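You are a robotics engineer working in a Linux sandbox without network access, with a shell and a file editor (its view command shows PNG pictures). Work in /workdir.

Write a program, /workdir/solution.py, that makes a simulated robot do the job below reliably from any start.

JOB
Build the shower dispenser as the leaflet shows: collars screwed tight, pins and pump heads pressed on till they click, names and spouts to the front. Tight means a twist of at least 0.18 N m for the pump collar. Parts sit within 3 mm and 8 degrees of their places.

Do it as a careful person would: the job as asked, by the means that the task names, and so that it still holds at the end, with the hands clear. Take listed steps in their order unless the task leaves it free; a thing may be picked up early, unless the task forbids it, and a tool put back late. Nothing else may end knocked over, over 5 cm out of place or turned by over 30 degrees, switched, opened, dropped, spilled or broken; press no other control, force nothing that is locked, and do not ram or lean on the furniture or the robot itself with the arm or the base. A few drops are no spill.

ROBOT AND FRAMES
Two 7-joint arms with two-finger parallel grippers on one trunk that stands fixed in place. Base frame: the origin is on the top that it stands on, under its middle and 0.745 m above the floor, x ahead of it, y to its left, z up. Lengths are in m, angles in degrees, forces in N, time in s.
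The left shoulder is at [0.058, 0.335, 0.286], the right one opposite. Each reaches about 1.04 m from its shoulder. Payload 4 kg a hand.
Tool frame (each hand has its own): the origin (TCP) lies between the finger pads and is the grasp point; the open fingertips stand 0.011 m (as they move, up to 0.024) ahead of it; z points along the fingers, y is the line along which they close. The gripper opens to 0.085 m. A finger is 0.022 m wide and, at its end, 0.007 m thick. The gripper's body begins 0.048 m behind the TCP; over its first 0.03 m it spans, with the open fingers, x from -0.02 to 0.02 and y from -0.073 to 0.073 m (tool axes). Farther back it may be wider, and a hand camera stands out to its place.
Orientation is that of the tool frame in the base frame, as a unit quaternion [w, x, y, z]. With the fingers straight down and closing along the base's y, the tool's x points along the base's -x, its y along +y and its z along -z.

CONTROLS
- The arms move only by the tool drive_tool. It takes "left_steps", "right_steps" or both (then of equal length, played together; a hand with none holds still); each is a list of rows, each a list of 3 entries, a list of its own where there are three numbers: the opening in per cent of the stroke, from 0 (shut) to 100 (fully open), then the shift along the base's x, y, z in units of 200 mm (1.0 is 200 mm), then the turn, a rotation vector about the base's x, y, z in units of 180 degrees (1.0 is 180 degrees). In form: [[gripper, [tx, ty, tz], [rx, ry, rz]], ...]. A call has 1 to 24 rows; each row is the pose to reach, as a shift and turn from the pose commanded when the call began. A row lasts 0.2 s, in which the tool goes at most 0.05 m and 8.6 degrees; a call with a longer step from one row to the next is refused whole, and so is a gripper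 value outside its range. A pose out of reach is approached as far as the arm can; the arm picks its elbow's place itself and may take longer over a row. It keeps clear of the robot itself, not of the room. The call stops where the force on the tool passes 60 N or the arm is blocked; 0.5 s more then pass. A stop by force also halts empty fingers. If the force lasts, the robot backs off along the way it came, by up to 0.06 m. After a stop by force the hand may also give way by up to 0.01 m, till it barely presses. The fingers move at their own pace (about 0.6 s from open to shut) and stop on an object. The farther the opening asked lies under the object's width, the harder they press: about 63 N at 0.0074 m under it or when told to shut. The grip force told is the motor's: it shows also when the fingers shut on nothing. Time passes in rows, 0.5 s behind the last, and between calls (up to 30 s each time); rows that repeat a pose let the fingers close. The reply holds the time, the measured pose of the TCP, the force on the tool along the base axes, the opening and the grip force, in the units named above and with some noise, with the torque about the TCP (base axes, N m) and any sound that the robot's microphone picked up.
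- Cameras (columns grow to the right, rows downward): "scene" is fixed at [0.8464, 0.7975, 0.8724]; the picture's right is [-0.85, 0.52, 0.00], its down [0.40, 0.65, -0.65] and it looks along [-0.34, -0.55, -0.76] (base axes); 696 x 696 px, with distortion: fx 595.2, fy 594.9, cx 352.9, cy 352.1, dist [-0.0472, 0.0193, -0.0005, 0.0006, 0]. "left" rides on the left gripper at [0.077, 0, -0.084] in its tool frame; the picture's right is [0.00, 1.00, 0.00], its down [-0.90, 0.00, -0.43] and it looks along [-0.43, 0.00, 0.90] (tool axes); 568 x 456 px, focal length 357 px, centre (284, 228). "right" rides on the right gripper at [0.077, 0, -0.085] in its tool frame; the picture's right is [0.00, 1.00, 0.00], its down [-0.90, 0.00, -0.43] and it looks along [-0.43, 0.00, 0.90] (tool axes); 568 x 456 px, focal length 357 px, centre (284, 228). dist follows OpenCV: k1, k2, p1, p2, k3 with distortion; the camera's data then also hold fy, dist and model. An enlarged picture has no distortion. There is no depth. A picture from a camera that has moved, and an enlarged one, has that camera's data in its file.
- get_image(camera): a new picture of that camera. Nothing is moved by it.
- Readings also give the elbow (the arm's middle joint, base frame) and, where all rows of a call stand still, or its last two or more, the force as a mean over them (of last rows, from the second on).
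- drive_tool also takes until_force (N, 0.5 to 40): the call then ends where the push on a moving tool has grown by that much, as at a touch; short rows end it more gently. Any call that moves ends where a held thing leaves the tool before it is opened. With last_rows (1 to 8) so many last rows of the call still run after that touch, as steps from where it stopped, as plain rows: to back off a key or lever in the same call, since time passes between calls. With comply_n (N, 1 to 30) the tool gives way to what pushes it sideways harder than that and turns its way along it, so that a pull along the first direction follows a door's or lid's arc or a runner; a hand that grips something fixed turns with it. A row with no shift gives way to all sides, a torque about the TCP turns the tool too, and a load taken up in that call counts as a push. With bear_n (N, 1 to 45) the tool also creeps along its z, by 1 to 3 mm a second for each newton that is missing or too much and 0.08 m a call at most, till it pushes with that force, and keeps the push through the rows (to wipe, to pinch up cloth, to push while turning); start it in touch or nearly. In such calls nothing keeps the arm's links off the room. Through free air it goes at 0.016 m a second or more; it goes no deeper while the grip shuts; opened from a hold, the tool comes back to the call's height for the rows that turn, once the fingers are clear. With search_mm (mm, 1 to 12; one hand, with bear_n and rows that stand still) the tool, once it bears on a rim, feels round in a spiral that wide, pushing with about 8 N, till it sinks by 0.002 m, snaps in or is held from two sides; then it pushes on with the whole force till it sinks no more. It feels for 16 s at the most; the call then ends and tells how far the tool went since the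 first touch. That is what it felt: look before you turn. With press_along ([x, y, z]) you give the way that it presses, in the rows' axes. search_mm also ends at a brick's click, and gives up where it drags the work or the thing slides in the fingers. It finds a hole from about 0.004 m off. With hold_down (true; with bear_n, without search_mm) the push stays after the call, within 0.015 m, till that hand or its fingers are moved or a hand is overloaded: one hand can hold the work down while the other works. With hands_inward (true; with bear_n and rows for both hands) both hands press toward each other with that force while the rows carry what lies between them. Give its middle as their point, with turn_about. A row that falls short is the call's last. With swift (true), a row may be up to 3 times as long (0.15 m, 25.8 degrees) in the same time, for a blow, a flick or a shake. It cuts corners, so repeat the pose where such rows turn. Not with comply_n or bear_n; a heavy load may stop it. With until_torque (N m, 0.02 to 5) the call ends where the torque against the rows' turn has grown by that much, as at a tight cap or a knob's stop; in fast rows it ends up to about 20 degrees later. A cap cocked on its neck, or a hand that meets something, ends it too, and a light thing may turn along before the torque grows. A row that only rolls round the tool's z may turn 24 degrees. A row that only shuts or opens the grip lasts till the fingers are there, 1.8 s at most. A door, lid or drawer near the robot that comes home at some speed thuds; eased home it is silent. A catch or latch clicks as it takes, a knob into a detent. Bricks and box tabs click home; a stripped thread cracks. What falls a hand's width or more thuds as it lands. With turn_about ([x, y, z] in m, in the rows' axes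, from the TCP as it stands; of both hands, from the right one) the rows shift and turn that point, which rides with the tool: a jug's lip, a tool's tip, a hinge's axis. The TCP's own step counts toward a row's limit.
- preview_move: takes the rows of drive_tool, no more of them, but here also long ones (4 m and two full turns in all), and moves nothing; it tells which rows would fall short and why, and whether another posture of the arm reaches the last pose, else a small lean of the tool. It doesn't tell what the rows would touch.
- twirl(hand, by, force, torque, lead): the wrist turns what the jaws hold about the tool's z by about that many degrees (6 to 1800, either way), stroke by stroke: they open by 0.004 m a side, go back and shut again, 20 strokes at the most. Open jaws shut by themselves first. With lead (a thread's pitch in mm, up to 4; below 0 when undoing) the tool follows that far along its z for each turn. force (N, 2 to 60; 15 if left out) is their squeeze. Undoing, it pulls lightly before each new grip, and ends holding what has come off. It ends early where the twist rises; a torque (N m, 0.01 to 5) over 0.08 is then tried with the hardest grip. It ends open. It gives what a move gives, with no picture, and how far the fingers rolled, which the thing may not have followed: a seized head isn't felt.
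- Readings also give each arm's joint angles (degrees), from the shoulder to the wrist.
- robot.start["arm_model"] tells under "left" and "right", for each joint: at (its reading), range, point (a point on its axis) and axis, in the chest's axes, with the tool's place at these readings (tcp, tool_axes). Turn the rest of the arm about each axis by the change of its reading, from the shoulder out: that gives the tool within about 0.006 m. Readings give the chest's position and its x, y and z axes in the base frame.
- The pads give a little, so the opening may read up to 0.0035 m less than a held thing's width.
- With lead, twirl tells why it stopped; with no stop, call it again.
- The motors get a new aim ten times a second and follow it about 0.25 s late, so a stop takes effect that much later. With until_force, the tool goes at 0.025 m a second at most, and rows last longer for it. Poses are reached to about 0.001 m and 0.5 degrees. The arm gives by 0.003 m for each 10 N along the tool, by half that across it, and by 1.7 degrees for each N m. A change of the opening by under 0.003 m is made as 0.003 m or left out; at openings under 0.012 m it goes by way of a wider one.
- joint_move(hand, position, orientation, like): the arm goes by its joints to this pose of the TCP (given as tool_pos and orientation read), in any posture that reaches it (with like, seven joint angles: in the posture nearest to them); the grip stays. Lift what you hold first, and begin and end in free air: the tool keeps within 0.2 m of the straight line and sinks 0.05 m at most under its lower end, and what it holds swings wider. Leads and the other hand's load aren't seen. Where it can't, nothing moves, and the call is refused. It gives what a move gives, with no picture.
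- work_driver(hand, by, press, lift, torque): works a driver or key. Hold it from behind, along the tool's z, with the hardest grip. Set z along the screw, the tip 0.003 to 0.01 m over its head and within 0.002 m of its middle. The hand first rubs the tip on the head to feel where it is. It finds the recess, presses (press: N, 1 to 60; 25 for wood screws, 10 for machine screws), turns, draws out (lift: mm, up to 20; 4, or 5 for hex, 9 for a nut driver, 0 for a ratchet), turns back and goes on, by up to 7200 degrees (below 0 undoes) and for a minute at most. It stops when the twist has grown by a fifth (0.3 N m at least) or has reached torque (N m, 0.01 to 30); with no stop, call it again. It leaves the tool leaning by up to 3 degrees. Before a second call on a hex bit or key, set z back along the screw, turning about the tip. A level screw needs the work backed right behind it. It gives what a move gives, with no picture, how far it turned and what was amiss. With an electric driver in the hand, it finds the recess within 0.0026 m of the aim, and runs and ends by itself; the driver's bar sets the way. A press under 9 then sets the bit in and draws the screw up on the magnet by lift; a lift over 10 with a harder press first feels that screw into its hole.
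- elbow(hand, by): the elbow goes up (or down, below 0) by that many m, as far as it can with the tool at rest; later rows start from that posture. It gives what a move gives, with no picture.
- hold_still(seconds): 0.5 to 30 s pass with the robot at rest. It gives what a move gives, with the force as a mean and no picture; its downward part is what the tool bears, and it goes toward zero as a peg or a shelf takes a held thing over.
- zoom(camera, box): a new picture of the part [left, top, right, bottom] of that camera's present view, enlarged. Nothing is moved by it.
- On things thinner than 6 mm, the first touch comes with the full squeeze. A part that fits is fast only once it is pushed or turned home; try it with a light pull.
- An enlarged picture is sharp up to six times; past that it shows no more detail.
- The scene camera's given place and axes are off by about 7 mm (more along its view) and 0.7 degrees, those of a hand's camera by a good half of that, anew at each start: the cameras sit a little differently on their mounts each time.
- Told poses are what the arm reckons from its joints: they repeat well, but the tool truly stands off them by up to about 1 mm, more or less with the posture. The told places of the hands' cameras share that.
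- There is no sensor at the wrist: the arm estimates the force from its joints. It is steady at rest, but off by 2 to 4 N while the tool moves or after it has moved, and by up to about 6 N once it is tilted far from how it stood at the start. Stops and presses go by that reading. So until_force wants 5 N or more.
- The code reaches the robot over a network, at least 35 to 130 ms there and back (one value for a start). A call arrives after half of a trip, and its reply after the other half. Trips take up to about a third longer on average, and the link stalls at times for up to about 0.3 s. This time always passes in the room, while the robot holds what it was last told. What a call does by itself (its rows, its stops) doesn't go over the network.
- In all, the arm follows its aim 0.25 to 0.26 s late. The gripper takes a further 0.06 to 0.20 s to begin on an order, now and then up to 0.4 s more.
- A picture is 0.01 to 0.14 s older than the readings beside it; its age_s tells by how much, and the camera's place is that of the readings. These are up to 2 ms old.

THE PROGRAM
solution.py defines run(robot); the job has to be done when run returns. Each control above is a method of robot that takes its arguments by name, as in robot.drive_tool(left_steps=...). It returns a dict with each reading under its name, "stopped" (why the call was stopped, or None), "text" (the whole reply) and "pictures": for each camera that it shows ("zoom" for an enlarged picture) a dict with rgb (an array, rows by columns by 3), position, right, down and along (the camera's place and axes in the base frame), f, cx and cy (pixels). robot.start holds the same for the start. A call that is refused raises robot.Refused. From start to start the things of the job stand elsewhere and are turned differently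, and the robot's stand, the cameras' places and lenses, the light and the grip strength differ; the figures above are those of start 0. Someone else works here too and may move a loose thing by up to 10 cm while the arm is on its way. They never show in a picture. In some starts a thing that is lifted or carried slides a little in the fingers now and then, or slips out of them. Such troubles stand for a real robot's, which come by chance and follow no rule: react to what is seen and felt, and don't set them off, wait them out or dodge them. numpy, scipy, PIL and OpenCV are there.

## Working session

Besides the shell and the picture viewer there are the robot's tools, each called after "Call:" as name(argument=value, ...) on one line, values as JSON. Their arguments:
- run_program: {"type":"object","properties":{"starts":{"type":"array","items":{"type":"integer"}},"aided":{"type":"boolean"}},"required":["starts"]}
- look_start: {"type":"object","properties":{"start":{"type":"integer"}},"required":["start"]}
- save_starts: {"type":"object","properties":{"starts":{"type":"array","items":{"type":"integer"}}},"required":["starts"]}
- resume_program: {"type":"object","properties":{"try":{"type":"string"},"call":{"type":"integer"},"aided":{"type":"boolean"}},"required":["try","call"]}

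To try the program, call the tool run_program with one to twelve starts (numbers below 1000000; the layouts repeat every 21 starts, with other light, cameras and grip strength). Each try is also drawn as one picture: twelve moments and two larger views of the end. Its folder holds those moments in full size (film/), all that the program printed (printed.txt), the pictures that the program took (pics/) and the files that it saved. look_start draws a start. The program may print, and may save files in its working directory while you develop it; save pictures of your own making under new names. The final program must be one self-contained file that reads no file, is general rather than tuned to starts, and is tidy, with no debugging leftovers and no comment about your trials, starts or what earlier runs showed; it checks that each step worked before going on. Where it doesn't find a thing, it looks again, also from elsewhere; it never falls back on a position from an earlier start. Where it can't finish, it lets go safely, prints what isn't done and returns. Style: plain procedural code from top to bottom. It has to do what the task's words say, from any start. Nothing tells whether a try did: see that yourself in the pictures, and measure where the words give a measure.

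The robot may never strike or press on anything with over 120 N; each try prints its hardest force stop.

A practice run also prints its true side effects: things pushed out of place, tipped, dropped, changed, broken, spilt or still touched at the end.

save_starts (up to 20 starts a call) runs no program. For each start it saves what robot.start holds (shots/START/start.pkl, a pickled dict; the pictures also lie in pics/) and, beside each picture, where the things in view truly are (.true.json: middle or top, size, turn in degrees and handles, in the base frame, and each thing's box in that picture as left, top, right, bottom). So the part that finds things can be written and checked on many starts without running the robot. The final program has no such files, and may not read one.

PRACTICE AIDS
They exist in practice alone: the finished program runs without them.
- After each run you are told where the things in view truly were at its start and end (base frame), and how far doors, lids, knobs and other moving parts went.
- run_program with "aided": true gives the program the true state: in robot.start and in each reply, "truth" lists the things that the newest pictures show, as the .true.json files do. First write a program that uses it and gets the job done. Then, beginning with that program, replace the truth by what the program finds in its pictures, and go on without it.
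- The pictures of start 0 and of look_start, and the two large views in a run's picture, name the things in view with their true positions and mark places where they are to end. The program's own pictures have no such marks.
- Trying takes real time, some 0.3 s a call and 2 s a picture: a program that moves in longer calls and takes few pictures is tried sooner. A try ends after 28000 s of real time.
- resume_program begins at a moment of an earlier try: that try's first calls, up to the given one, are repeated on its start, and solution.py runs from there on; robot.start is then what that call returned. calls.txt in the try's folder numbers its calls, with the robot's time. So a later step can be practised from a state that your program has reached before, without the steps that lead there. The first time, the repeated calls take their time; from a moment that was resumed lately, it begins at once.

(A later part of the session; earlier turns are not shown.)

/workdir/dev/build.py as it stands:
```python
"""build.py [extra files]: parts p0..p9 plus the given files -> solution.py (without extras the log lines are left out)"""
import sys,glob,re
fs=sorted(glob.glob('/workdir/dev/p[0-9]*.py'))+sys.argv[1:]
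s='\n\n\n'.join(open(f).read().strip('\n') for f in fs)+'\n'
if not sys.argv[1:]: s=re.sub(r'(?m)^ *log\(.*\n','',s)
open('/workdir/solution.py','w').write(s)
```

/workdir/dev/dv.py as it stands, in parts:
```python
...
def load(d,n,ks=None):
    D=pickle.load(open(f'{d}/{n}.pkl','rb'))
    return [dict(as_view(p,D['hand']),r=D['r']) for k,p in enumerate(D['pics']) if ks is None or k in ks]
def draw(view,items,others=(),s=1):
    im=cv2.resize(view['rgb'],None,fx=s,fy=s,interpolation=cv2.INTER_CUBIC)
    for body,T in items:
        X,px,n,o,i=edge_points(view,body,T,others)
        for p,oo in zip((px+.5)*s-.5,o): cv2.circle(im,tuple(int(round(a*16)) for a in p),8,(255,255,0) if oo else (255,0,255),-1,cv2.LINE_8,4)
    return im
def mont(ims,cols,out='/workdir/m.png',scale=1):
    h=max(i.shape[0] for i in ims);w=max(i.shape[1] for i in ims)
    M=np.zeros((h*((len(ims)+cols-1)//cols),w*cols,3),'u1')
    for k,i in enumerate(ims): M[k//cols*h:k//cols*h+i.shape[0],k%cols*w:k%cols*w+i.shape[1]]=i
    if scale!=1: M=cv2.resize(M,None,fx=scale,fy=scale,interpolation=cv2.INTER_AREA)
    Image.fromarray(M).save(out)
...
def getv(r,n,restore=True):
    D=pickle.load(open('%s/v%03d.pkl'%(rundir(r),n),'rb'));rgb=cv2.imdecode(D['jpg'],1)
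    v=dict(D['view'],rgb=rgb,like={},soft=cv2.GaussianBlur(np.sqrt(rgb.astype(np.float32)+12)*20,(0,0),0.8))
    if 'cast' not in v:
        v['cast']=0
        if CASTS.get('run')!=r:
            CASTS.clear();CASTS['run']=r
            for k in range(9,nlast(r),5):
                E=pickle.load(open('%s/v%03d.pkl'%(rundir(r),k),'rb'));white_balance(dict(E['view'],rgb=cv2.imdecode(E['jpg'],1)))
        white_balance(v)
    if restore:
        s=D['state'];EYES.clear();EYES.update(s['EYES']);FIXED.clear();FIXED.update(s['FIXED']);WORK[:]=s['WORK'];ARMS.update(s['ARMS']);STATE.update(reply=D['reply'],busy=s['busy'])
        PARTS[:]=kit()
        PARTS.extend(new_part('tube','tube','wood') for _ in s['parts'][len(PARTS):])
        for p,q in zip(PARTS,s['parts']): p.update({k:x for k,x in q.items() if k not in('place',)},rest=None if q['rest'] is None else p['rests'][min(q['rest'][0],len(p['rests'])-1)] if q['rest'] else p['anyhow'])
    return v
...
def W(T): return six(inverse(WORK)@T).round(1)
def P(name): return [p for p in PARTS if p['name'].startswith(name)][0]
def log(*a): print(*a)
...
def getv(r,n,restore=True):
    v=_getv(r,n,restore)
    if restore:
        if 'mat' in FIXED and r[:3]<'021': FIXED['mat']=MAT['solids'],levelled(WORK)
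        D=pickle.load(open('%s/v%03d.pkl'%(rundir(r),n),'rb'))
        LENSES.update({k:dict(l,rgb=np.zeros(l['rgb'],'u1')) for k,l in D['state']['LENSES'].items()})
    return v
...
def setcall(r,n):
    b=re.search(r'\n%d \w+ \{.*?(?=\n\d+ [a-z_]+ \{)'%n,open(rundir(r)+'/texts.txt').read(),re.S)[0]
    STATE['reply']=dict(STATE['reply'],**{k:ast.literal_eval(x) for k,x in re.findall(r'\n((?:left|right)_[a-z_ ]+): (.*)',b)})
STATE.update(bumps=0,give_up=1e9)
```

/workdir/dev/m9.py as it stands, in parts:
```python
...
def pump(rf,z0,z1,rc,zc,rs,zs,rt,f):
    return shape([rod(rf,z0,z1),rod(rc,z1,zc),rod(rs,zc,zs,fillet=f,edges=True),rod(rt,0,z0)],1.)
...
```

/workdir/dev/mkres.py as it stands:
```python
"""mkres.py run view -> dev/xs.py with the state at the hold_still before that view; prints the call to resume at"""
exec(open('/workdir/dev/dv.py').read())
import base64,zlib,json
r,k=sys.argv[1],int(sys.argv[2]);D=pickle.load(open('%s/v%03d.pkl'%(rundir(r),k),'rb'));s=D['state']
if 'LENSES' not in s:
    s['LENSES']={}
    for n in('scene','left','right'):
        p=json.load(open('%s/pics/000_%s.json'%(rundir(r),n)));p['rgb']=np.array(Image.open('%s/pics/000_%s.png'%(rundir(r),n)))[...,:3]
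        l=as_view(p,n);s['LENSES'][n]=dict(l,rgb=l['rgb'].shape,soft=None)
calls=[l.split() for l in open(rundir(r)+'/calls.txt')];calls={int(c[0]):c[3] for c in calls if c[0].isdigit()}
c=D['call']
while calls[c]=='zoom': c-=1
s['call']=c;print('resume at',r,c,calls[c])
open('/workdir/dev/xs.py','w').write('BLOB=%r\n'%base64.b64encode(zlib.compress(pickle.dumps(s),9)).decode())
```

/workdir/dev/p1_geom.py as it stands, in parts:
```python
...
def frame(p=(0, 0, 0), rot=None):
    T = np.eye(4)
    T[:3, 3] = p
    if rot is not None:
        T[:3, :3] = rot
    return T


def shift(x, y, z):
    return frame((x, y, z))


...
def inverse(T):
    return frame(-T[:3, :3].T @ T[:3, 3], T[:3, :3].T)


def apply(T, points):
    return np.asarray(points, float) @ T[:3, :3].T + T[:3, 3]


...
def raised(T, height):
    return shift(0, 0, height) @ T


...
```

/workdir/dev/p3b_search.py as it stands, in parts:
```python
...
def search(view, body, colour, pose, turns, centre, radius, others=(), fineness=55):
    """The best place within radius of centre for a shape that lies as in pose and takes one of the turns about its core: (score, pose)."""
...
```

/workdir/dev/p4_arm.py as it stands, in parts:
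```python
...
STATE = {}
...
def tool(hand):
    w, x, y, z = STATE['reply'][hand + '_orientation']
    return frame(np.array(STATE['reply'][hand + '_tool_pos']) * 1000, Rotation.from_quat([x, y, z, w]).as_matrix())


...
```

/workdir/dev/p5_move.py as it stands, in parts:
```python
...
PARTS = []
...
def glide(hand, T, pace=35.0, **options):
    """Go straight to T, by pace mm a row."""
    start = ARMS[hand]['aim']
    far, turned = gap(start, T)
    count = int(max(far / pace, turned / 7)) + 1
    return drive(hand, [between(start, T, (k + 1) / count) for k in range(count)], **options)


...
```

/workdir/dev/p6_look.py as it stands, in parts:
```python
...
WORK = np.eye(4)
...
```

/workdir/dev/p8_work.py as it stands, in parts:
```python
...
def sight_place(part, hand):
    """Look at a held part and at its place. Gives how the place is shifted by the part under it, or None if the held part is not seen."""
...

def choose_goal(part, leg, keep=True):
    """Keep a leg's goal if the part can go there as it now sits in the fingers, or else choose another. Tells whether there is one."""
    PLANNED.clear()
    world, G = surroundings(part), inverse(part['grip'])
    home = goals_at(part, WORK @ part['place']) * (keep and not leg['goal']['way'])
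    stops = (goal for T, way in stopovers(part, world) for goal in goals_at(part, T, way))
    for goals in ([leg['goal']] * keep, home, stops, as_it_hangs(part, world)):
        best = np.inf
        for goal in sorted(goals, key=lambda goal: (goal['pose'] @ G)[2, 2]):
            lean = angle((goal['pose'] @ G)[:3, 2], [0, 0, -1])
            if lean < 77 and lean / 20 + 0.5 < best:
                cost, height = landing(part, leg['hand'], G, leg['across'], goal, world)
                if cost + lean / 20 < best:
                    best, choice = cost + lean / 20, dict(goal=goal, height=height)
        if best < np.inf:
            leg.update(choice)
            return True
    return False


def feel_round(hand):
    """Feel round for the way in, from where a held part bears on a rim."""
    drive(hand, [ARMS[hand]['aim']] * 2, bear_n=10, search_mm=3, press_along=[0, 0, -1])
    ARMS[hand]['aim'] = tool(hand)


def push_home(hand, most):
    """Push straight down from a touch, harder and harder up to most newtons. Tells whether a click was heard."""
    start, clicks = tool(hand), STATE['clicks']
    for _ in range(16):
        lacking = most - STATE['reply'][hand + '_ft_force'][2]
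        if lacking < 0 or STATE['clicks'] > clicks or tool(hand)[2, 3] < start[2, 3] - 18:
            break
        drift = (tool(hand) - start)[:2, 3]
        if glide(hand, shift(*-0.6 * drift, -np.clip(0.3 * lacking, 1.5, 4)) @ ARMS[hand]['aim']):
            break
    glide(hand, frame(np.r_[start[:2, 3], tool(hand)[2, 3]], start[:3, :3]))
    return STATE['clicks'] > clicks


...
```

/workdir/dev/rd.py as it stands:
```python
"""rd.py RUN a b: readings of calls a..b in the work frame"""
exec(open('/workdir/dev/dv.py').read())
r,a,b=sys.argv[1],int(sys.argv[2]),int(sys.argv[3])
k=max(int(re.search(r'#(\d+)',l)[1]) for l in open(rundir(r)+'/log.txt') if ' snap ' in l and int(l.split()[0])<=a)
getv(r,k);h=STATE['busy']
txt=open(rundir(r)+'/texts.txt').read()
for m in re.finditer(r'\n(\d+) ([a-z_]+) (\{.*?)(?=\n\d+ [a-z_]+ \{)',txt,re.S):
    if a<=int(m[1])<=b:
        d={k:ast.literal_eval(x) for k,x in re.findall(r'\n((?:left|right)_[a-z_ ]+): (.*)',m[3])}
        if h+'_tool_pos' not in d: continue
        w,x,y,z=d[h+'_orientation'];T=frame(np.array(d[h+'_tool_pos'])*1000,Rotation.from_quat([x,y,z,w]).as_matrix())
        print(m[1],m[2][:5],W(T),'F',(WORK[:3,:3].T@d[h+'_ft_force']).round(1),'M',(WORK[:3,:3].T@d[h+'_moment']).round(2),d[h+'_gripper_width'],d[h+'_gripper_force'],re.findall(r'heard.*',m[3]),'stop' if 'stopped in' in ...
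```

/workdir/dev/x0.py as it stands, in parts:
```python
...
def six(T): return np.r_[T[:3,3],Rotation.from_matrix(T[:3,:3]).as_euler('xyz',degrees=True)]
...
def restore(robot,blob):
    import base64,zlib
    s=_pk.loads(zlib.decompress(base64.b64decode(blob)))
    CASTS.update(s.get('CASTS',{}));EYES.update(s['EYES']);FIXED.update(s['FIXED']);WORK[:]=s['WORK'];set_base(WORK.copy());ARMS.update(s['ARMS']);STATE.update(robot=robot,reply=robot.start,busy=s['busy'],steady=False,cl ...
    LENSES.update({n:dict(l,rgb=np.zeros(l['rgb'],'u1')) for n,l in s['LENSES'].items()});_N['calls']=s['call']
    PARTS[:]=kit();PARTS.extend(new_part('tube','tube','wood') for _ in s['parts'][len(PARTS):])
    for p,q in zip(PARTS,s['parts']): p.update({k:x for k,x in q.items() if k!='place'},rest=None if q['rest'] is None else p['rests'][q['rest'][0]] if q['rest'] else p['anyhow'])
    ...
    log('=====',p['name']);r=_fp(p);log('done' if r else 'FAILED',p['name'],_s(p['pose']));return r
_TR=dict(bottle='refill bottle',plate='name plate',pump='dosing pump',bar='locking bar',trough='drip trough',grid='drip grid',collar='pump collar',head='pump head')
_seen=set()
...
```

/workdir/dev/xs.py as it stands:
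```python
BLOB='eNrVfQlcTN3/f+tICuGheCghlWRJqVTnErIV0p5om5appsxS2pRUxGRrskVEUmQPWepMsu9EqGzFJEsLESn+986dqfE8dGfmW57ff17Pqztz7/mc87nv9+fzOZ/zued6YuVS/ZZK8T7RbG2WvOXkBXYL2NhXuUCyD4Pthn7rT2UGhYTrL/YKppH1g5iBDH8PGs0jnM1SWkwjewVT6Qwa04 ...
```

```bash
cd /workdir; cat > /tmp/hb.py <<'E'
exec(open('/workdir/dev/dv.py').read())
out=[]
for d in sorted(glob.glob('/workdir/runs/02[347]_start*')):
    r=d.split('/')[-1];L=open(d+'/log.txt').read().split('\n')
    txt=open(d+'/texts.txt').read()
    C={int(m[1]):(m[2],m[3]) for m in re.finditer(r'\n(\d+) ([a-z_]+) (\{.*?)(?=\n\d+ [a-z_]+ \{)',txt,re.S)}
    cur=None;k=None;c0=0
    for l in L:
        if '=====' in l: cur=l.split('===== ')[1];first_=True
        if ' snap ' in l: k=int(re.search(r'#(\d+)',l)[1])
        if cur and 'head' in cur and 'choose_goal' in l: c0=int(l.split()[0]);k0=k
        if cur and 'head' in cur and 'push_home' in l and c0 and first_:
            first_=False
            wide=getv(r,k0-1);v=getv(r,k0);h=STATE['busy'];p=P(cur)
            for q in PARTS:
                if q['kind']=='head': q['onto']=[x for x in PARTS if x['kind']=='pump' and x['place'][1,3]==q['place'][1,3]][0]
            D=pickle.load(open('%s/v%03d.pkl'%(d,k0),'rb'))
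            it=iter([wide,v]);snap=lambda *a:next(it)
            G0=p['grip'].copy();err=sight_place(p,h);R=WORK[:3,:3]
            H=v['tool']@p['grip'];pump=p['onto']
            def tr(n,c):
                ts=[t for t in D['truth'] or [] if t['name']==n];t=min(ts,key=lambda t:np.linalg.norm(np.array(t['centre'])*1000-c),default=None)
                return np.array(t['centre'])*1000 if t and np.linalg.norm(np.array(t['centre'])*1000-c)<8 else np.full(3,np.nan)
            hc=apply(H,[18.5,0,9.15]);pc=apply(pump['pose'],[0,0,-32.5]);top=apply(pump['pose'],[0,0,31])
            th,tp=tr('pump head',hc),tr('dosing pump',pc)
            def pos(c):
                e={k:ast.literal_eval(x) for k,x in re.findall(r'\n((?:left|right)_[a-z_ ]+): (.*)',C[c][1])}
                w,x,y,z=e[h+'_orientation'];return frame(np.array(e[h+'_tool_pos'])*1000,Rotation.from_quat([x,y,z,w]).as_matrix())
            aim=err@WORK@p['place']
            row=np.r_[(hc-th)@R,(top-tp)@R[:,:2],err[:3,3]@R[:,:2],(apply(pos(c0+1)@p['grip'],[0,0,0])-aim[:3,3])@R[:,:2],(apply(pos(c0+2)@p['grip'],[0,0,0])-aim[:3,3])@R[:,:2],(apply(H,[0,0,0])-apply(v['tool']@G0,[0,0,0]))@R,W(pump['pose'])[3:5]]
            out.append(row);print(r[:3]+r[9:],cur[12:15],row.round(1));c0=0
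out=np.array(out);print('head est-true(3), pump top est-true(2), err(2), hover-aim(2), touch-aim(2), grip change(3), pump tilt');print(np.nanmean(out,0));print(np.nanstd(out,0))
rel=out[:,0:2]-out[:,3:5];print('rel',np.nanmean(rel,0),np.nanstd(rel,0))
E
python /tmp/hb.py | tail -28
```

```text
02459 blu [-0.6  0.2  0.5  0.9  0.7  0.7 -0.7 -1.1  0.7 -0.3  0.3 -0.7 -0.4  0.1  0.  -0.1]
027100 gre [-0.   0.6 -0.3  0.9  0.3 -0.7  0.2  0.4  1.2  0.5  1.4 -0.5  0.4 -0.1 -0.  -0. ]
027100 ora [ 0.1  0.1  1.   1.2  0.5  0.3 -0.5  0.9 -0.3  1.3  0.1 -0.3  0.3 -0.1 -0.1  0.1]
027100 blu [ nan  nan  nan  1.7  1.7  1.2  1.5 -0.8 -1.   0.9 -0.3 -0.2  0.   0.1  0.4  0.2]
02760 gre [-1.   0.6 -0.4 -0.3 -0.6  0.1 -0.5  0.1 -1.2  0.5 -0.9 -0.3 -0.  -0.2  0.1  0.1]
02760 ora [-0.8 -0.3 -0.6  0.3  0.6  1.6  0.  -0.   0.   0.1 -0.2 -0.1 -0.1 -0.2  0.  -0.1]
02760 blu [ nan  nan  nan -0.4 -0.4  0.6  0.1 -0.1  0.6  0.3  0.8  0.1  0.  -0.2 -0.4 -0.5]
02761 gre [-0.9  0.3 -0.6  0.6  0.3 -0.  -0.6 -0.1 -0.4 -0.3 -0.6 -0.9 -0.5  0.  -0.2 -0.5]
02761 ora [-0.8  0.3 -0.   1.   0.5  1.   0.4 -0.2  0.5  1.1  0.3 -0.7 -0.3 -0.1 -0.1 -0. ]
02761 blu [ nan  nan  nan  0.7  0.5  0.2 -0.4 -0.4  0.4  0.7  0.6 -0.6 -0.3 -0.  -0.1 -0.4]
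02762 gre [ nan  nan  nan  1.1  0.6  1.2 -0.2  0.2  0.  -0.1 -0.7 -0.4 -0.2  0.   0.1 -0. ]
02762 ora [ 0.2 -0.2  0.5  0.6 -0.1  0.1 -0.7  0.4  0.5  0.3  0.6 -0.4 -0.2 -0.2 -0.1 -0.1]
02762 blu [-0.5 -0.  -0.6  0.3 -0.5  0.3 -0.5 -0.5 -0.4  0.2 -0.1 -0.2 -0.1 -0.1  0.4 -0.8]
02763 gre [ 0.   0.2 -0.   0.6  0.9 -0.6 -1.1  0.1 -0.2  1.3 -0.4 -0.9 -0.5 -0.  -1.   0.1]
02763 ora [-0.2 -0.2 -0.3  1.2  0.8 -0.2 -0.8 -0.1  0.7  0.9  0.4 -0.2 -0.1 -0.  -0.7  0.2]
02763 blu [ nan  nan  nan  0.7  0.8 -0.7  0.3  0.6  0.2  0.4  0.9 -0.6 -0.4 -0.1 -0.4  0.1]
02764 gre [-0.3 -0.3 -0.8  0.2 -0.9  1.  -0.5 -0.3 -0.2  0.6 -0.4  0.1  0.1 -0.   0.1 -0.1]
02764 ora [ nan  nan  nan  0.2 -0.3  0.1  0.4 -0.3  0.6  0.8  0.1 -0.5 -0.3 -0.1 -0.1  0.5]
02764 blu [-0.6 -0.4  0.1  0.2  0.1  0.9 -0.2 -0.1 -0.3  0.7  0.1 -0.1 -0.1 -0.1 -0.3  0.4]
02765 gre [-1.1  0.4 -0.4 -0.4  0.1  0.4 -0.9 -0.1  0.1  0.7  0.2 -0.4 -0.3 -0.2  0.   0.1]
02765 ora [ nan  nan  nan -0.3  0.6  0.8 -0.3 -0.1  0.3  0.4  0.5 -0.5 -0.4 -0.  -0.5 -0.5]
02766 gre [ nan  nan  nan -0.9 -0.5  0.2  0.9 -0.5 -0.  -0.6 -0.3  0.1  0.  -0.1 -0.2  0.5]
02766 ora [-0.7  0.3 -0.7 -0.1 -0.   0.6 -0.  -0.5 -1.5  0.5 -1.3  0.2 -0.2 -0.1  0.   0.2]
02766 blu [-0.2 -0.2 -0.4 -1.   0.1 -0.3  0.2  0.8  0.   0.7 -0.2  0.2 -0.2 -0.1 -0.3  0.3]
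head est-true(3), pump top est-true(2), err(2), hover-aim(2), touch-aim(2), grip change(3), pump tilt
[-0.33  0.   -0.09  0.44  0.2   0.47 -0.23  0.    0.08  0.46  0.01 -0.27 -0.14 -0.05  0.05 -0.07]
[0.51 0.42 0.44 0.77 0.57 0.68 0.62 0.51 0.55 0.45 0.52 0.3  0.2  0.1  0.37 0.25]
rel [-0.78 -0.14] [0.73 0.56]
```

```bash
cd /workdir
awk '/===== head of the orange/{f=1} f' runs/027_start61/log.txt | cut -c1-200 | grep -v "base \[\|travel\|MOVED" | head -24; echo ...;  awk '$1>=1024' runs/027_start61/log.txt | grep -v "snap\|base \[\|travel\|MOVED\|choose_goal" | cut -c1-190 | head -70
```

```text
 866 1397.6  ===== head of the orange bottle
 866 1397.6  plan head of the orange bottle ('left', '2.5', 42.0, 'W[  89.7  172.9   27.1 -180.     0.1   30.5]', 'W[  0.    0.  159.6 180.    0.   30. ]', '0.0', False) cpu0.1
 871 1404.3   snap left #297 f529
 871 1404.3   inspected 0.9704495392536459 way0 W[ 89.5 173.3  -0.5  -0.    0.1  -0. ]
 871 1404.3  inspect head of the orange bottle left -> True cpu0.1
 872 1404.3  snap left #298 f357
 872 1404.3  plan head of the orange bottle ('left', '2.4', 42.0, 'W[  89.5  173.3   27.1 -180.     0.1   30. ]', 'W[  0.    0.  159.6 180.    0.   30. ]', '0.0', False) cpu0.1
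 875 1408.3   snap left #299 f515
 875 1408.3   last look 0.9564051913180324 1.0 (0.5801970942686453, 0.2306349010977623)
 879 1414.4  take head of the orange bottle leg -> True cpu0.1
 882 1417.6   snap left #300 f386
 883 1417.6   snap left #301 f534
 883 1417.6   look_in_hand head of the orange bottle left -> True cpu0.0
 883 1417.6   choose_goal head of the orange bottle leg True -> True cpu0.0
 885 1421.6   ## drive_tool {'stopped': 'stopped in row 5 (left hand): the force on the tool changed by as much as was asked; the commanded pose now li'} [-1.0, -0.6, 2.4] 0.0256 38.3
 901 1435.0   push_home left 50 -> False cpu0.0
 901 1435.0   short -11.514422496852461
 904 1438.9  put head of the orange bottle leg -> True cpu0.5
 906 1440.1  snap left #302 f418
 907 1440.1  snap left #303 f600
 910 1442.6  snap left #304 f685
 910 1442.6  measured W[  1.   -0.6 137.2  -2.9   4.7  -0.8] 0.8388085416060259
 914 1447.1    snap left #305 f462
 915 1447.1    snap left #306 f646
...
1024 1557.9   look_in_hand head of the blue bottle left -> True cpu0.7
1026 1562.7   ## drive_tool {'stopped': 'stopped in row 5 (left hand): the force on the tool changed by as much as was asked; the commanded pose now li'} [0.9, 0.1, 2.7] 0.0256 38.6
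1031 1566.9   push_home left 14 -> False cpu0.0
1031 1566.9   short 11.41935080229257
1036 1569.9   look_in_hand head of the blue bottle left -> True cpu0.0
1038 1573.7   ## drive_tool {'stopped': 'stopped in row 4 (left hand): the force on the tool changed by as much as was asked; the commanded pose now li'} [0.4, 1.0, 2.0] 0.0256 38.3
1039 1591.0    ## drive_tool {'the left tool went since the first touch': [-0.0016, -0.0001, -0.0003]} [2.1, -1.2, 8.1] 0.0256 38.7
1039 1591.0   feel_round left -> None cpu0.0
1043 1594.3   push_home left 14 -> False cpu0.0
1043 1594.3   short 11.143636064111575
1048 1597.6   look_in_hand head of the blue bottle left -> True cpu0.0
1050 1601.2   ## drive_tool {'stopped': 'stopped in row 3 (left hand): the force on the tool changed by as much as was asked; the commanded pose now li'} [-0.1, 0.9, 1.4] 0.0256 38.6
1051 1618.4    ## drive_tool {'the left tool went since the first touch': [0.0021, -0.0013, 0.0002]} [-1.2, 2.3, 7.3] 0.0256 39.1
1051 1618.4   feel_round left -> None cpu0.0
1051 1618.4   short 12.608924964260552
1056 1621.4   look_in_hand head of the blue bottle left -> True cpu0.0
1058 1625.1   ## drive_tool {'stopped': 'stopped in row 3 (left hand): the force on the tool changed by as much as was asked; the commanded pose now li'} [-1.0, -0.3, 0.5] 0.0256 38.8
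1059 1642.3    ## drive_tool {'the left tool went since the first touch': [0.002, -0.0012, 0.0002]} [-0.7, 1.5, 8.4] 0.0256 38.7
1059 1642.3   feel_round left -> None cpu0.0
1059 1642.3   short 12.425719904781289
1064 1645.3   look_in_hand head of the blue bottle left -> True cpu0.0
1067 1650.8   look_in_hand head of the blue bottle left -> True cpu0.0
1074 1664.7   look_in_hand head of the blue bottle left -> True cpu0.0
1076 1668.0   ## drive_tool {'stopped': 'stopped in row 4 (left hand): the force on the tool changed by as much as was asked; the commanded pose now li'} [-0.8, 0.5, -0.8] 0.0256 38.5
1076 1668.0   short 12.334416410691567
1080 1671.0   look_in_hand head of the blue bottle left -> True cpu0.0
1082 1673.7   short 14.88568816739074
1085 1677.0  put head of the blue bottle leg -> True cpu4.6
1091 1684.9    recognise head of the blue bottle scene [795.64 144.88  23.  ] 28.23 -> (0.00,None,None) cpu1.4
1092 1684.9    recognise head of the blue bottle scene [ 417.51 -230.49   11.  ] 28.23 -> (0.00,None,None) cpu1.4
1093 1684.9    recognise head of the blue bottle scene [403.76 -36.62  23.  ] 28.23 -> (0.00,None,None) cpu1.0
1094 1684.9    recognise head of the blue bottle scene [321.26  33.51  23.  ] 28.23 -> (0.00,None,None) cpu0.7
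1095 1684.9    recognise head of the blue bottle scene [490.39 353.88   7.3 ] 28.23 -> (0.00,None,None) cpu0.7
1096 1684.9    recognise head of the blue bottle scene [703.51  69.26  13.  ] 28.23 -> (0.00,None,None) cpu1.2
1097 1684.9    recognise_anyhow head of the blue bottle scene [ 436.32 -216.65   18.93] -> (0.28,way-1,W[ 229.8 -188.9   10.7  -78.7  -15.4   84.6]) cpu4.5
1098 1684.9    recognise_anyhow head of the blue bottle scene [ 523.83 -130.52   18.97] -> (0.27,way-1,W[203.7 -86.4  13.3  86.9 -64.7  76.8]) cpu5.1
1099 1684.9    recognise_anyhow head of the blue bottle scene [575.79 -78.56  18.96] -> (0.29,way-1,W[203.1  -6.4  13.3 -89.9 -65.2 -76.2]) cpu5.3
1099 1684.9   seek head of the blue bottle scene arr(28, 3) 0.72 True -> False cpu33.1
1100 1684.9    recognise head of the blue bottle scene [357.93 157.46 117.83] 28.23 -> (0.00,None,None) cpu0.8
1101 1684.9    recognise head of the blue bottle scene [379.03 -10.95 117.58] 28.23 -> (0.00,None,None) cpu1.0
1102 1684.9    recognise head of the blue bottle scene [420.94 -50.35 117.48] 28.23 -> (0.00,None,None) cpu1.1
1103 1684.9    recognise head of the blue bottle scene [497.7  149.87 114.38] 28.23 -> (0.00,None,None) cpu0.3
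1104 1684.9    recognise head of the blue bottle scene [554.74  73.35 114.28] 28.23 -> (0.00,None,None) cpu1.0
1105 1684.9    recognise head of the blue bottle scene [431.7  215.87 120.08] 28.23 -> (0.00,None,None) cpu1.0
1106 1684.9    recognise head of the blue bottle scene [468.59  79.56 119.73] 28.23 -> (0.00,None,None) cpu0.6
1107 1684.9    recognise_anyhow head of the blue bottle scene [336.28 189.29  33.17] -> (0.57,way-1,W[-124.7   12.5   23.5   63.4  -25.4  -82.3]) cpu8.0
1108 1684.9    recognise_anyhow head of the blue bottle scene [371.66  -4.66  86.04] -> (0.45,way-1,W[ 20.9 -97.1  81.7 119.   33.5  98.3]) cpu10.1
1109 1684.9    recognise_anyhow head of the blue bottle scene [406.03 -37.92  38.85] -> (0.58,way-1,W[  79.7 -113.    25.6 -100.1  -66.9    8.3]) cpu10.6
1109 1684.9   seek head of the blue bottle scene arr(6, 3) 0.72 True -> False cpu41.9
1110 1684.9    recognise head of the blue bottle scene [432.64 501.01  11.  ] 28.23 -> (0.00,None,None) cpu0.9
1111 1684.9    recognise head of the blue bottle scene [557.76 571.13  11.  ] 28.23 -> (0.00,None,None) cpu0.9
1112 1684.9    recognise head of the blue bottle scene [465.64 323.63   7.3 ] 28.23 -> (0.00,None,None) cpu0.9
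1113 1684.9    recognise head of the blue bottle scene [417.51 520.26  13.  ] 28.23 -> (0.00,None,None) cpu0.7
1114 1684.9    recognise_anyhow head of the blue bottle scene [ 479.04 -186.45   10.02] -> (0.17,way-1,W[ 238.4 -139.     1.1  -87.1  -15.    99.8]) cpu4.6
1115 1684.9    recognise_anyhow head of the blue bottle scene [586.6  -77.52  10.02] -> (0.14,way-1,W[ 227.8   13.5   -4.2    7.5  -25.  -105.1]) cpu4.7
1116 1684.9    recognise_anyhow head of the blue bottle scene [433.62 497.14  10.52] -> (0.41,way-1,W[-271.4  302.1    4.8  153.2  -68.7  -63.1]) cpu5.1
1116 1684.9   seek head of the blue bottle scene arr(47, 3) 0.72 True -> False cpu35.2
1119 1805.2   look_from [299.1 -89.8  12. ] 380 0 -> left cpu0.1
1122 1806.4    recognise head of the blue bottle left [402.39 -37.99  23.  ] 28.23 -> (0.00,None,None) cpu1.0
1123 1806.4    recognise head of the blue bottle left [282.76  99.51  13.  ] 28.23 -> (0.00,None,None) cpu1.8
1124 1806.4    recognise head of the blue bottle left [300.64 117.38  13.  ] 28.23 -> (0.00,None,None) cpu1.8
1125 1806.4    recognise head of the blue bottle left [ 500.01 -178.24   13.  ] 28.23 -> (0.00,None,None) cpu1.4
1126 1806.4    recognise_anyhow head of the blue bottle left [284.25 -94.01  46.93] -> (0.37,way-1,W[  31.1 -197.    42.3 -144.7  -73.4  -74.9]) cpu5.0
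1127 1806.4    recognise_anyhow head of the blue bottle left [402.8  -38.87  28.92] -> (0.58,way-1,W[  79.5 -114.5   43.4   79.8   85.2  168.3]) cpu10.0
1128 1806.4    recognise_anyhow head of the blue bottle left [427.04  39.98  52.75] -> (0.51,way-1,W[ 20.4 -11.9  34.1 141.1 -73.2  51.1]) cpu10.4
1128 1806.4   seek head of the blue bottle left arr(17, 3) 0.72 True -> False cpu37.4
1129 1806.4    recognise head of the blue bottle left [370.78  -6.83 117.58] 28.23 -> (0.00,None,None) cpu0.8
1130 1806.4    recognise head of the blue bottle left [408.57 -47.6  119.48] 28.23 -> (0.00,None,None) cpu1.1
1131 1806.4    recognise head of the blue bottle left [384.53  35.8  119.58] 28.23 -> (0.00,None,None) cpu0.2
1132 1806.4    recognise_anyhow head of the blue bottle left [368.92  -4.07 109.22] -> (0.50,way-1,W[  26.7 -103.4   80.8  107.6    5.9   96.8]) cpu10.0
```

```bash
cd /workdir; cat > dev/vm.py <<'E'
"""vm.py RUN part n1 n2 ...: montage of logged views with the part's noted pose drawn"""
exec(open('/workdir/dev/dv.py').read())
r=sys.argv[1];ims=[]
for n in map(int,sys.argv[3:]):
    v=getv(r,n);p=P(sys.argv[2]);T=p['pose'] if p['pose'] is not None else v['tool']@p['grip'] if p['grip'] is not None and 'tool' in v else None
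    im=cv2.resize(draw(v,[(p['body'],T)] if T is not None else []),(500,400),interpolation=cv2.INTER_AREA);cv2.putText(im,str(n),(4,18),0,.6,(255,255,0),2);ims.append(im)
mont(ims,3)
E
grep "snap" runs/027_start61/log.txt | awk '$1>=976 && $1<=1090 {printf "%s:%s ", $1, $5}'; python dev/vm.py 027_start61 'head of the blue' $(grep "snap" runs/027_start61/log.txt | awk '$1==978||$1==999||$1==1002||$1==1010||$1==1016||$1==1024||$1==1036||$1==1067||$1==1074 {sub("#","",$5); print $5}')
```

```text
977:#324 978:#325 998:#326 999:#327 1002:#328 1006:#329 1007:#330 1010:#331 1013:#332 1016:#333 1023:#334 1024:#335 1035:#336 1036:#337 1047:#338 1048:#339 1055:#340 1056:#341 1063:#342 1064:#343 1067:#344 1074:#345 1080:#346 1090:#347 
```

View /workdir/m.png

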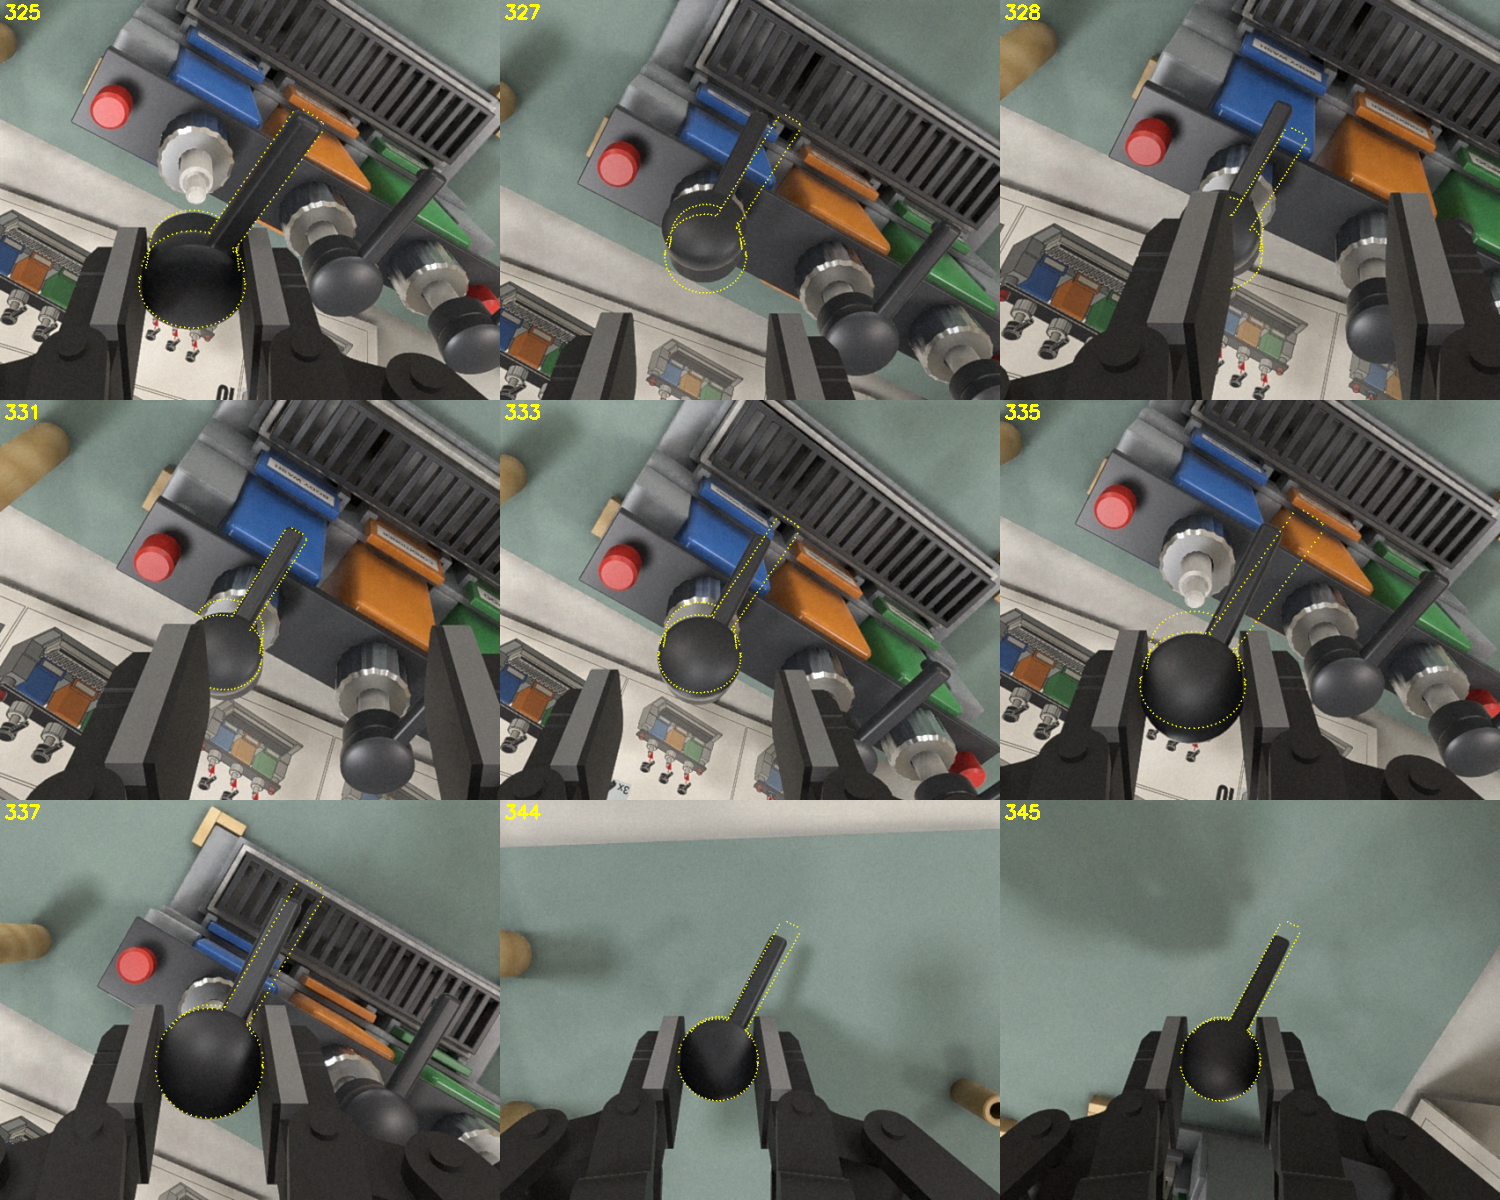

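```bash
cd /workdir; python dev/mkres.py 027_start61 300; grep -n "onto" dev/x0.py | cut -c1-80; grep "^def _state" -A1 dev/x0.py | cut -c150-700; cat > dev/x5.py <<'E'
def rel():
    tr=_N['truth'];c=tool('left')[:3,3];R=WORK[:3,:3]
    def near(n,c): 
        t=min([t for t in tr if t['name']==n],key=lambda t:np.linalg.norm(np.array(t['centre'])*1000-c));return np.array(t['centre'])*1000,t['tilt']
    (a,ta),(b,tb)=near('pump head',c),near('dosing pump',c)
    return ((a-b)@R-[18.5,0,62.4]).round(1),ta,tb
def run(robot):
    restore(robot,BLOB)
    p=P('head of the orange');h='left';R=WORK[:3,:3]
    for dx,dy in [(0,0),(-1,0),(-2,0),(-3,0),(-4,0),(1,0),(2,0),(3,0),(-1,1.5),(-1,2.5),(-1,3.5),(-1,-1.5),(-1,-2.5),(-1,-3.5),(1.5,2),(-3,-2),(1.5,-2),(-3,2)]:
        err=sight_place(p,h);T=err@WORK@p['place']@inverse(p['grip']);U=shift(*R@[dx,dy,0])@T
        glide(h,raised(U,17),5,until_force=7);r0=rel();glide(h,U,4,until_force=7);s=((tool(h)-U)[:3,3]@R).round(1);r1=rel();msg=''
        if s[2]>8.2:
            t0=STATE['reply']['time_s'];feel_round(h);msg='felt %s %s %.0fs %s'%(((tool(h)-U)[:3,3]@R).round(1),rel(),STATE['reply']['time_s']-t0,re.findall(r'sank|no way|held from|gave up|dragg|slid',STATE['reply']['text']))
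        log('EXP',dx,dy,'err',(err[:3,3]@R).round(1)[:2],'hover',r0[0][:2],'touch',s,r1,msg,'grip',six(p['grip']).round(1))
        if STATE['clicks']: log('EXP clicked');break
        glide(h,raised(tool(h),12),4);glide(h,raised(T,41),15)
E
python dev/build.py dev/x0.py dev/xs.py dev/x5.py
```

```text
resume at 027_start61 881 hold_still
55:    return dict(CASTS={k:list(c) for k,c in CASTS.items()},EYES=dict(EYES),FI

},busy=STATE['busy'],LENSES={n:dict(l,rgb=l['rgb'].shape,soft=None) for n,l in LENSES.items()},parts=[dict({k:x for k,x in p.items() if k not in KINDS[p['kind']] and k not in('rest','onto')},rest=None if p['rest'] is None else [i for i,w in enumerate(p['rests']) if w is p['rest']]) for p in PARTS])
```

Call:
resume_program(try="027_start61", call=881, aided=true)

```text
start 61: the program ran to its end; ended at 1822 s after 142 calls; force stops 0; side effects: pumps head is still touched; picture: runs/028_start61/film.png
truly, at the start (base frame, m): refill bottle middle [0.221, -0.055, 0.064], turned -30.0 degrees; name plate middle [0.301, -0.272, 0.027], turned 45.0 degrees; dosing pump middle [0.52, 0.237, 0.078], turned 45.0 degrees; refill bottle middle [0.127, -0.112, 0.064], turned 134.0 degrees; name plate middle [0.417, -0.156, 0.027], turned 45.0 degrees; dosing pump middle [0.578, 0.295, 0.078], turned 45.0 degrees; refill bottle middle [0.272, -0.011, 0.064], turned 45.0 degrees; name plate middle [0.359, -0.214, 0.027], turned 45.0 degrees; dosing pump middle [0.636, 0.353, 0.078], turned 45.0 degrees; locking bar middle [0.53, -0.021, 0.025], turned 45.0 degrees; drip trough middle [0.26, -0.119, 0.02], turned 45.0 degrees; drip grid middle [0.313, -0.171, 0.023], turned 45.0 degrees; pump collar middle [0.566, 0.191, 0.022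], turned 45.0 degrees; pump head middle [0.621, 0.135, 0.021], turned 45.0 degrees; pump collar middle [0.616, 0.26, 0.022], turned 57.0 degrees; pump head middle [0.679, 0.193, 0.021], turned 45.0 degrees
truly, at the end (base frame, m): refill bottle middle [0.363, 0.06, 0.076], turned -45.0 degrees; name plate middle [0.382, 0.041, 0.043], turned 45.0 degrees; dosing pump middle [0.364, 0.058, 0.097], turned -2.0 degrees; refill bottle middle [0.407, 0.103, 0.076], turned 135.0 degrees; name plate middle [0.426, 0.084, 0.043], turned 45.0 degrees; dosing pump middle [0.407, 0.102, 0.097], turned 49.0 degrees; refill bottle middle [0.451, 0.147, 0.076], turned 45.0 degrees; name plate middle [0.47, 0.127, 0.043], turned 45.0 degrees; dosing pump middle [0.452, 0.146, 0.097], turned 41.0 degrees; locking bar middle [0.408, 0.101, 0.11], turned 45.0 degrees; drip trough middle [0.447, 0.063, 0.028], turned 45.0 degrees; drip grid middle [0.447, 0.062, 0.033], turned 45.0 degrees; pump collar middle [0.365, 0.057, 0.123], turned 36.0 degrees; pump head middle [0.427, 0.075, 0.188], turned 41.0 degrees; pump collar middle [0.409, 0.101, 0.123], turned 55.0 degrees; pump head middle [0.381, 0.041, 0.158], turned 45.0 degrees
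```

```bash
cd /workdir; grep EXP runs/028_start61/log.txt | cut -c12-260; grep "MOVED" runs/028_start61/log.txt | head -20 | cut -c1-150
```

```text
  EXP 0 0 err [1.  0.3] hover [1.6 0.2] touch [-0.1 -0.   9.2] (array([2.3, 0.9, 9.5]), 0, 0) felt [-1.5 -1.   3.4] (array([ 0.8, -0.5,  3.5]), 2, 0) 17s [] grip [ -0.7  -0.   27.3 179.8  -0.3  29.6]
  EXP -1 0 err [-0.7  0. ] hover [19.7 -0. ] touch [-0.7 -0.8  4.5] (array([19.7, -0. , -1.4]), 2, 4)  grip [ -1.3  -0.   27.3 179.5  -0.8  29.3]
  EXP -2 0 err [-3.   0.3] hover [17.6  0.7] touch [-0.1  0.8 15.4] (array([18.3,  1.4,  9.6]), 2, 5) felt [ 3.   1.  15.4] (array([19. ,  0.7,  9.6]), 2, 6) 17s [] grip [ -1.4   0.   27.3 179.3  -1.3  29.1]
  EXP -3 0 err [-4.   1.3] hover [15.5 -0.1] touch [ 0.5 -0.3 16.3] (array([14.7,  0.6,  9.6]), 2, 4) felt [ 1.8  1.7 16.3] (array([14.7,  0.6,  9.6]), 3, 5) 17s [] grip [ -1.6   0.   27.3 179.1  -1.5  28.9]
  EXP -4 0 err [-3.1 -0.2] hover [13.3  0.7] touch [ 0.7  0.5 16.4] (array([13.3,  0.7,  8.6]), 3, 4) felt [ 3.5  0.3 16.2] (array([15.4,  0. ,  8.6]), 3, 5) 17s [] grip [ -1.8  -0.   27.3 178.9  -1.7  28.9]
  EXP 1 0 err [-1.7 -1.4] hover [16.1 -2.1] touch [-0.1  0.1 15.7] (array([15.4, -2.8,  7.6]), 5, 5) felt [ 2.9  0.7 15.5] (array([17.5, -2.1,  7.6]), 5, 6) 17s [] grip [ -2.   -0.   27.3 178.8  -2.   28.8]
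  EXP 2 0 err [-1.6 -0.7] hover [16.1 -2.1] touch [ 0.6 -0.5 15. ] (array([17.6, -2. ,  7.6]), 5, 4) felt [ 2.9 -0.5 14.7] (array([19. , -2. ,  7.6]), 6, 6) 17s [] grip [ -2.4  -0.1  27.3 178.4  -2.5  28.5]
  EXP 3 0 err [-0.1 -0.7] hover [19.7 -1.3] touch [0.6 0.2 4.9] (array([21.1, -1.3, -3.4]), 6, 4)  grip [ -2.6  -0.1  27.3 178.3  -2.6  28.4]
  EXP -1 1.5 err [ 0.5 -2.1] hover [12.6 -1.5] touch [-0.4 -0.1 15.6] (array([14. , -1.5,  7.6]), 5, 4) felt [ 3.2  0.3 15.5] (array([15.4, -1.5,  7.6]), 6, 6) 17s [] grip [ -2.7  -0.1  27.3 178.2  -2.8  28.4]
  EXP -1 2.5 err [ 0.4 -2.7] hover [12.6  0. ] touch [-0.3  1.1 15.2] (array([11.9,  0.7,  7.6]), 7, 5) felt [ 2.1  0.8 15.5] (array([14. , -1.4,  7.6]), 7, 6) 17s [] grip [ -2.8  -0.1  27.3 178.2  -2.8  28.3]
  EXP -1 3.5 err [ 0.9 -4.7] hover [14.  -1.4] touch [-0.2 -0.3 14.8] (array([15.4, -1.4,  6.6]), 7, 4) felt [ 2.5 -0.1 14.9] (array([15.4, -2.9,  6.6]), 8, 6) 17s [] grip [ -3.   -0.   27.3 178.1  -3.   28.3]
  EXP -1 -1.5 err [ 1.7 -4.8] hover [14.  -5.7] touch [-0.9  0.2 15.1] (array([13.3, -6.4,  6.6]), 8, 5) felt [ 0.6 -1.7 15.1] (array([15.4, -5.7,  6.6]), 8, 5) 17s [] grip [ -3.2  -0.   27.4 178.1  -3.   28.1]
  EXP -1 -2.5 err [ 1.7 -5.5] hover [15.4 -8.5] touch [-0.9 -1.1 14.5] (array([14.7, -9.2,  6.6]), 8, 4) felt [ 3.5 -0.  13. ] (array([18.2, -8.5,  4.6]), 9, 5) 17s [] grip [ -3.3  -0.1  27.4 178.2  -2.8  28. ]
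  EXP -1 -3.5 err [ 0.9 -4.9] hover [15.4 -9.9] touch [-0.7  0.4 14.6] (array([14. , -8.5,  6.6]), 9, 5) felt [ 2.1  1.2 14.9] (array([16.1, -9.2,  6.6]), 9, 6) 17s [] grip [ -3.3  -0.   27.5 178.4  -2.6  28. ]
  EXP 1.5 2 err [ 1.3 -5.3] hover [17.5 -3.6] touch [ 0.1  0.2 13.8] (array([17.5, -3.6,  5.6]), 9, 4) felt [ 2.1  0.8 13.6] (array([18.9, -3.6,  5.6]), 10, 5) 17s [] grip [ -3.4  -0.   27.5 178.4  -2.6  27.9]
  EXP -3 -2 err [ 1.1 -4.6] hover [11.9 -6.4] touch [-0.6  0.3 14.8] (array([11.9, -6.4,  6.6]), 9, 5) felt [ 2.5  0.3 14.7] (array([14. , -7.2,  6.6]), 9, 6) 17s [] grip [ -3.6  -0.1  27.5 178.1  -3.1  28. ]
  EXP 1.5 -2 err [ 0.9 -4.6] hover [16.1 -7.9] touch [-0.5 -0.3 14.6] (array([16.8, -7.2,  5.6]), 10, 4) felt [-2.2 -0.2 13.7] (array([16.8, -8.6,  4.6]), 11, 3) 17s [] grip [ -3.7  -0.1  27.5 178.   -3.4  28.1]
  EXP -3 2 err [ 0.7 -4.9] hover [11.2 -2.9] touch [-1.4  1.4 14.8] (array([10.5, -3.6,  6.6]), 10, 5) felt [ 0.1  2.3 14.7] (array([11.9, -2.2,  6.6]), 10, 5) 17s [] grip [ -3.9  -0.1  27.5 177.8  -3.8  28.2]
 888 1441.4  MOVED drive_tool refill bottle [ -1. -63.  58.] -> [ -1. -63.  61.] tilt 0 0 yaw -45.0 -45.0 in tool [2. 1. 1.] dist 123
 888 1441.4  MOVED drive_tool name plate [ 30. -62.  27.] -> [ 30. -62.  30.] tilt 0 0 yaw 45.0 45.0 in tool [3. 1. 1.] dist 154
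 888 1441.4  MOVED drive_tool dosing pump [ -0. -64.  78.] -> [  0. -64.  82.] tilt 0 0 yaw -2.0 -2.0 in tool [2. 1. 0.] dist 106
 888 1441.4  MOVED drive_tool refill bottle [-0. -0. 58.] -> [-2. -2. 62.] tilt 0 0 yaw 135.0 135.0 in tool [-0.  1.  0.] dist 105
 888 1441.4  MOVED drive_tool name plate [29. -1. 27.] -> [29. -1. 30.] tilt 0 0 yaw 45.0 45.0 in tool [2. 1. 1.] dist 141
 888 1441.4  MOVED drive_tool refill bottle [-2. 61. 58.] -> [-2. 61. 61.] tilt 0 0 yaw 46.0 46.0 in tool [1. 0. 1.] dist 123
 888 1441.4  MOVED drive_tool name plate [29. 61. 27.] -> [29. 60. 29.] tilt 0 0 yaw 45.0 45.0 in tool [1. 1. 2.] dist 154
 888 1441.4  MOVED drive_tool dosing pump [-0. 61. 78.] -> [-0. 61. 81.] tilt 0 0 yaw 41.0 41.0 in tool [1. 0. 1.] dist 106
 888 1441.4  MOVED drive_tool drip trough [58. -1. 14.] -> [58. -2. 17.] tilt 0 0 yaw 45.0 45.0 in tool [2. 1. 1.] dist 162
 888 1441.4  MOVED drive_tool drip grid [59. -2. 20.] -> [58. -2. 22.] tilt 0 0 yaw 45.0 45.0 in tool [2. 1. 2.] dist 157
 888 1441.4  MOVED drive_tool pump collar [ -1. -63. 105.] -> [ -1. -63. 108.] tilt 0 0 yaw 35.0 35.0 in tool [2. 1. 1.] dist 86
 888 1441.4  MOVED drive_tool pump head [ 19. -64. 141.] -> [ 19. -63. 144.] tilt 0 0 yaw 45.0 45.0 in tool [3. 0. 1.] dist 69
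 889 1442.4  MOVED drive_tool refill bottle [ -1. -63.  61.] -> [-23. -63.  65.] tilt 0 4 yaw -45.0 -45.0 in tool [-24. -12.  31.] dist 153
 889 1442.4  MOVED drive_tool name plate [ 30. -62.  30.] -> [  5. -63.  31.] tilt 0 8 yaw 45.0 45.0 in tool [-26. -13.  34.] dist 183
 889 1442.4  MOVED drive_tool dosing pump [  0. -64.  82.] -> [-21. -64.  85.] tilt 0 4 yaw -2.0 -2.0 in tool [-22. -11.  32.] dist 135
 889 1442.4  MOVED drive_tool refill bottle [-2. -2. 62.] -> [-23.  -1.  65.] tilt 0 4 yaw 135.0 134.0 in tool [-23. -12.  32.] dist 139
 889 1442.4  MOVED drive_tool name plate [29. -1. 30.] -> [ 5. -1. 31.] tilt 0 9 yaw 45.0 45.0 in tool [-25. -13.  34.] dist 171
 889 1442.4  MOVED drive_tool dosing pump [-2. -2. 83.] -> [-23.  -1.  85.] tilt 0 4 yaw 49.0 49.0 in tool [-21. -12.  33.] dist 120
 889 1442.4  MOVED drive_tool refill bottle [-2. 61. 61.] -> [-23.  61.  65.] tilt 0 4 yaw 46.0 45.0 in tool [-22. -11.  31.] dist 152
 889 1442.4  MOVED drive_tool name plate [29. 60. 29.] -> [ 5. 60. 31.] tilt 0 9 yaw 45.0 45.0 in tool [-25. -13.  33.] dist 181
```

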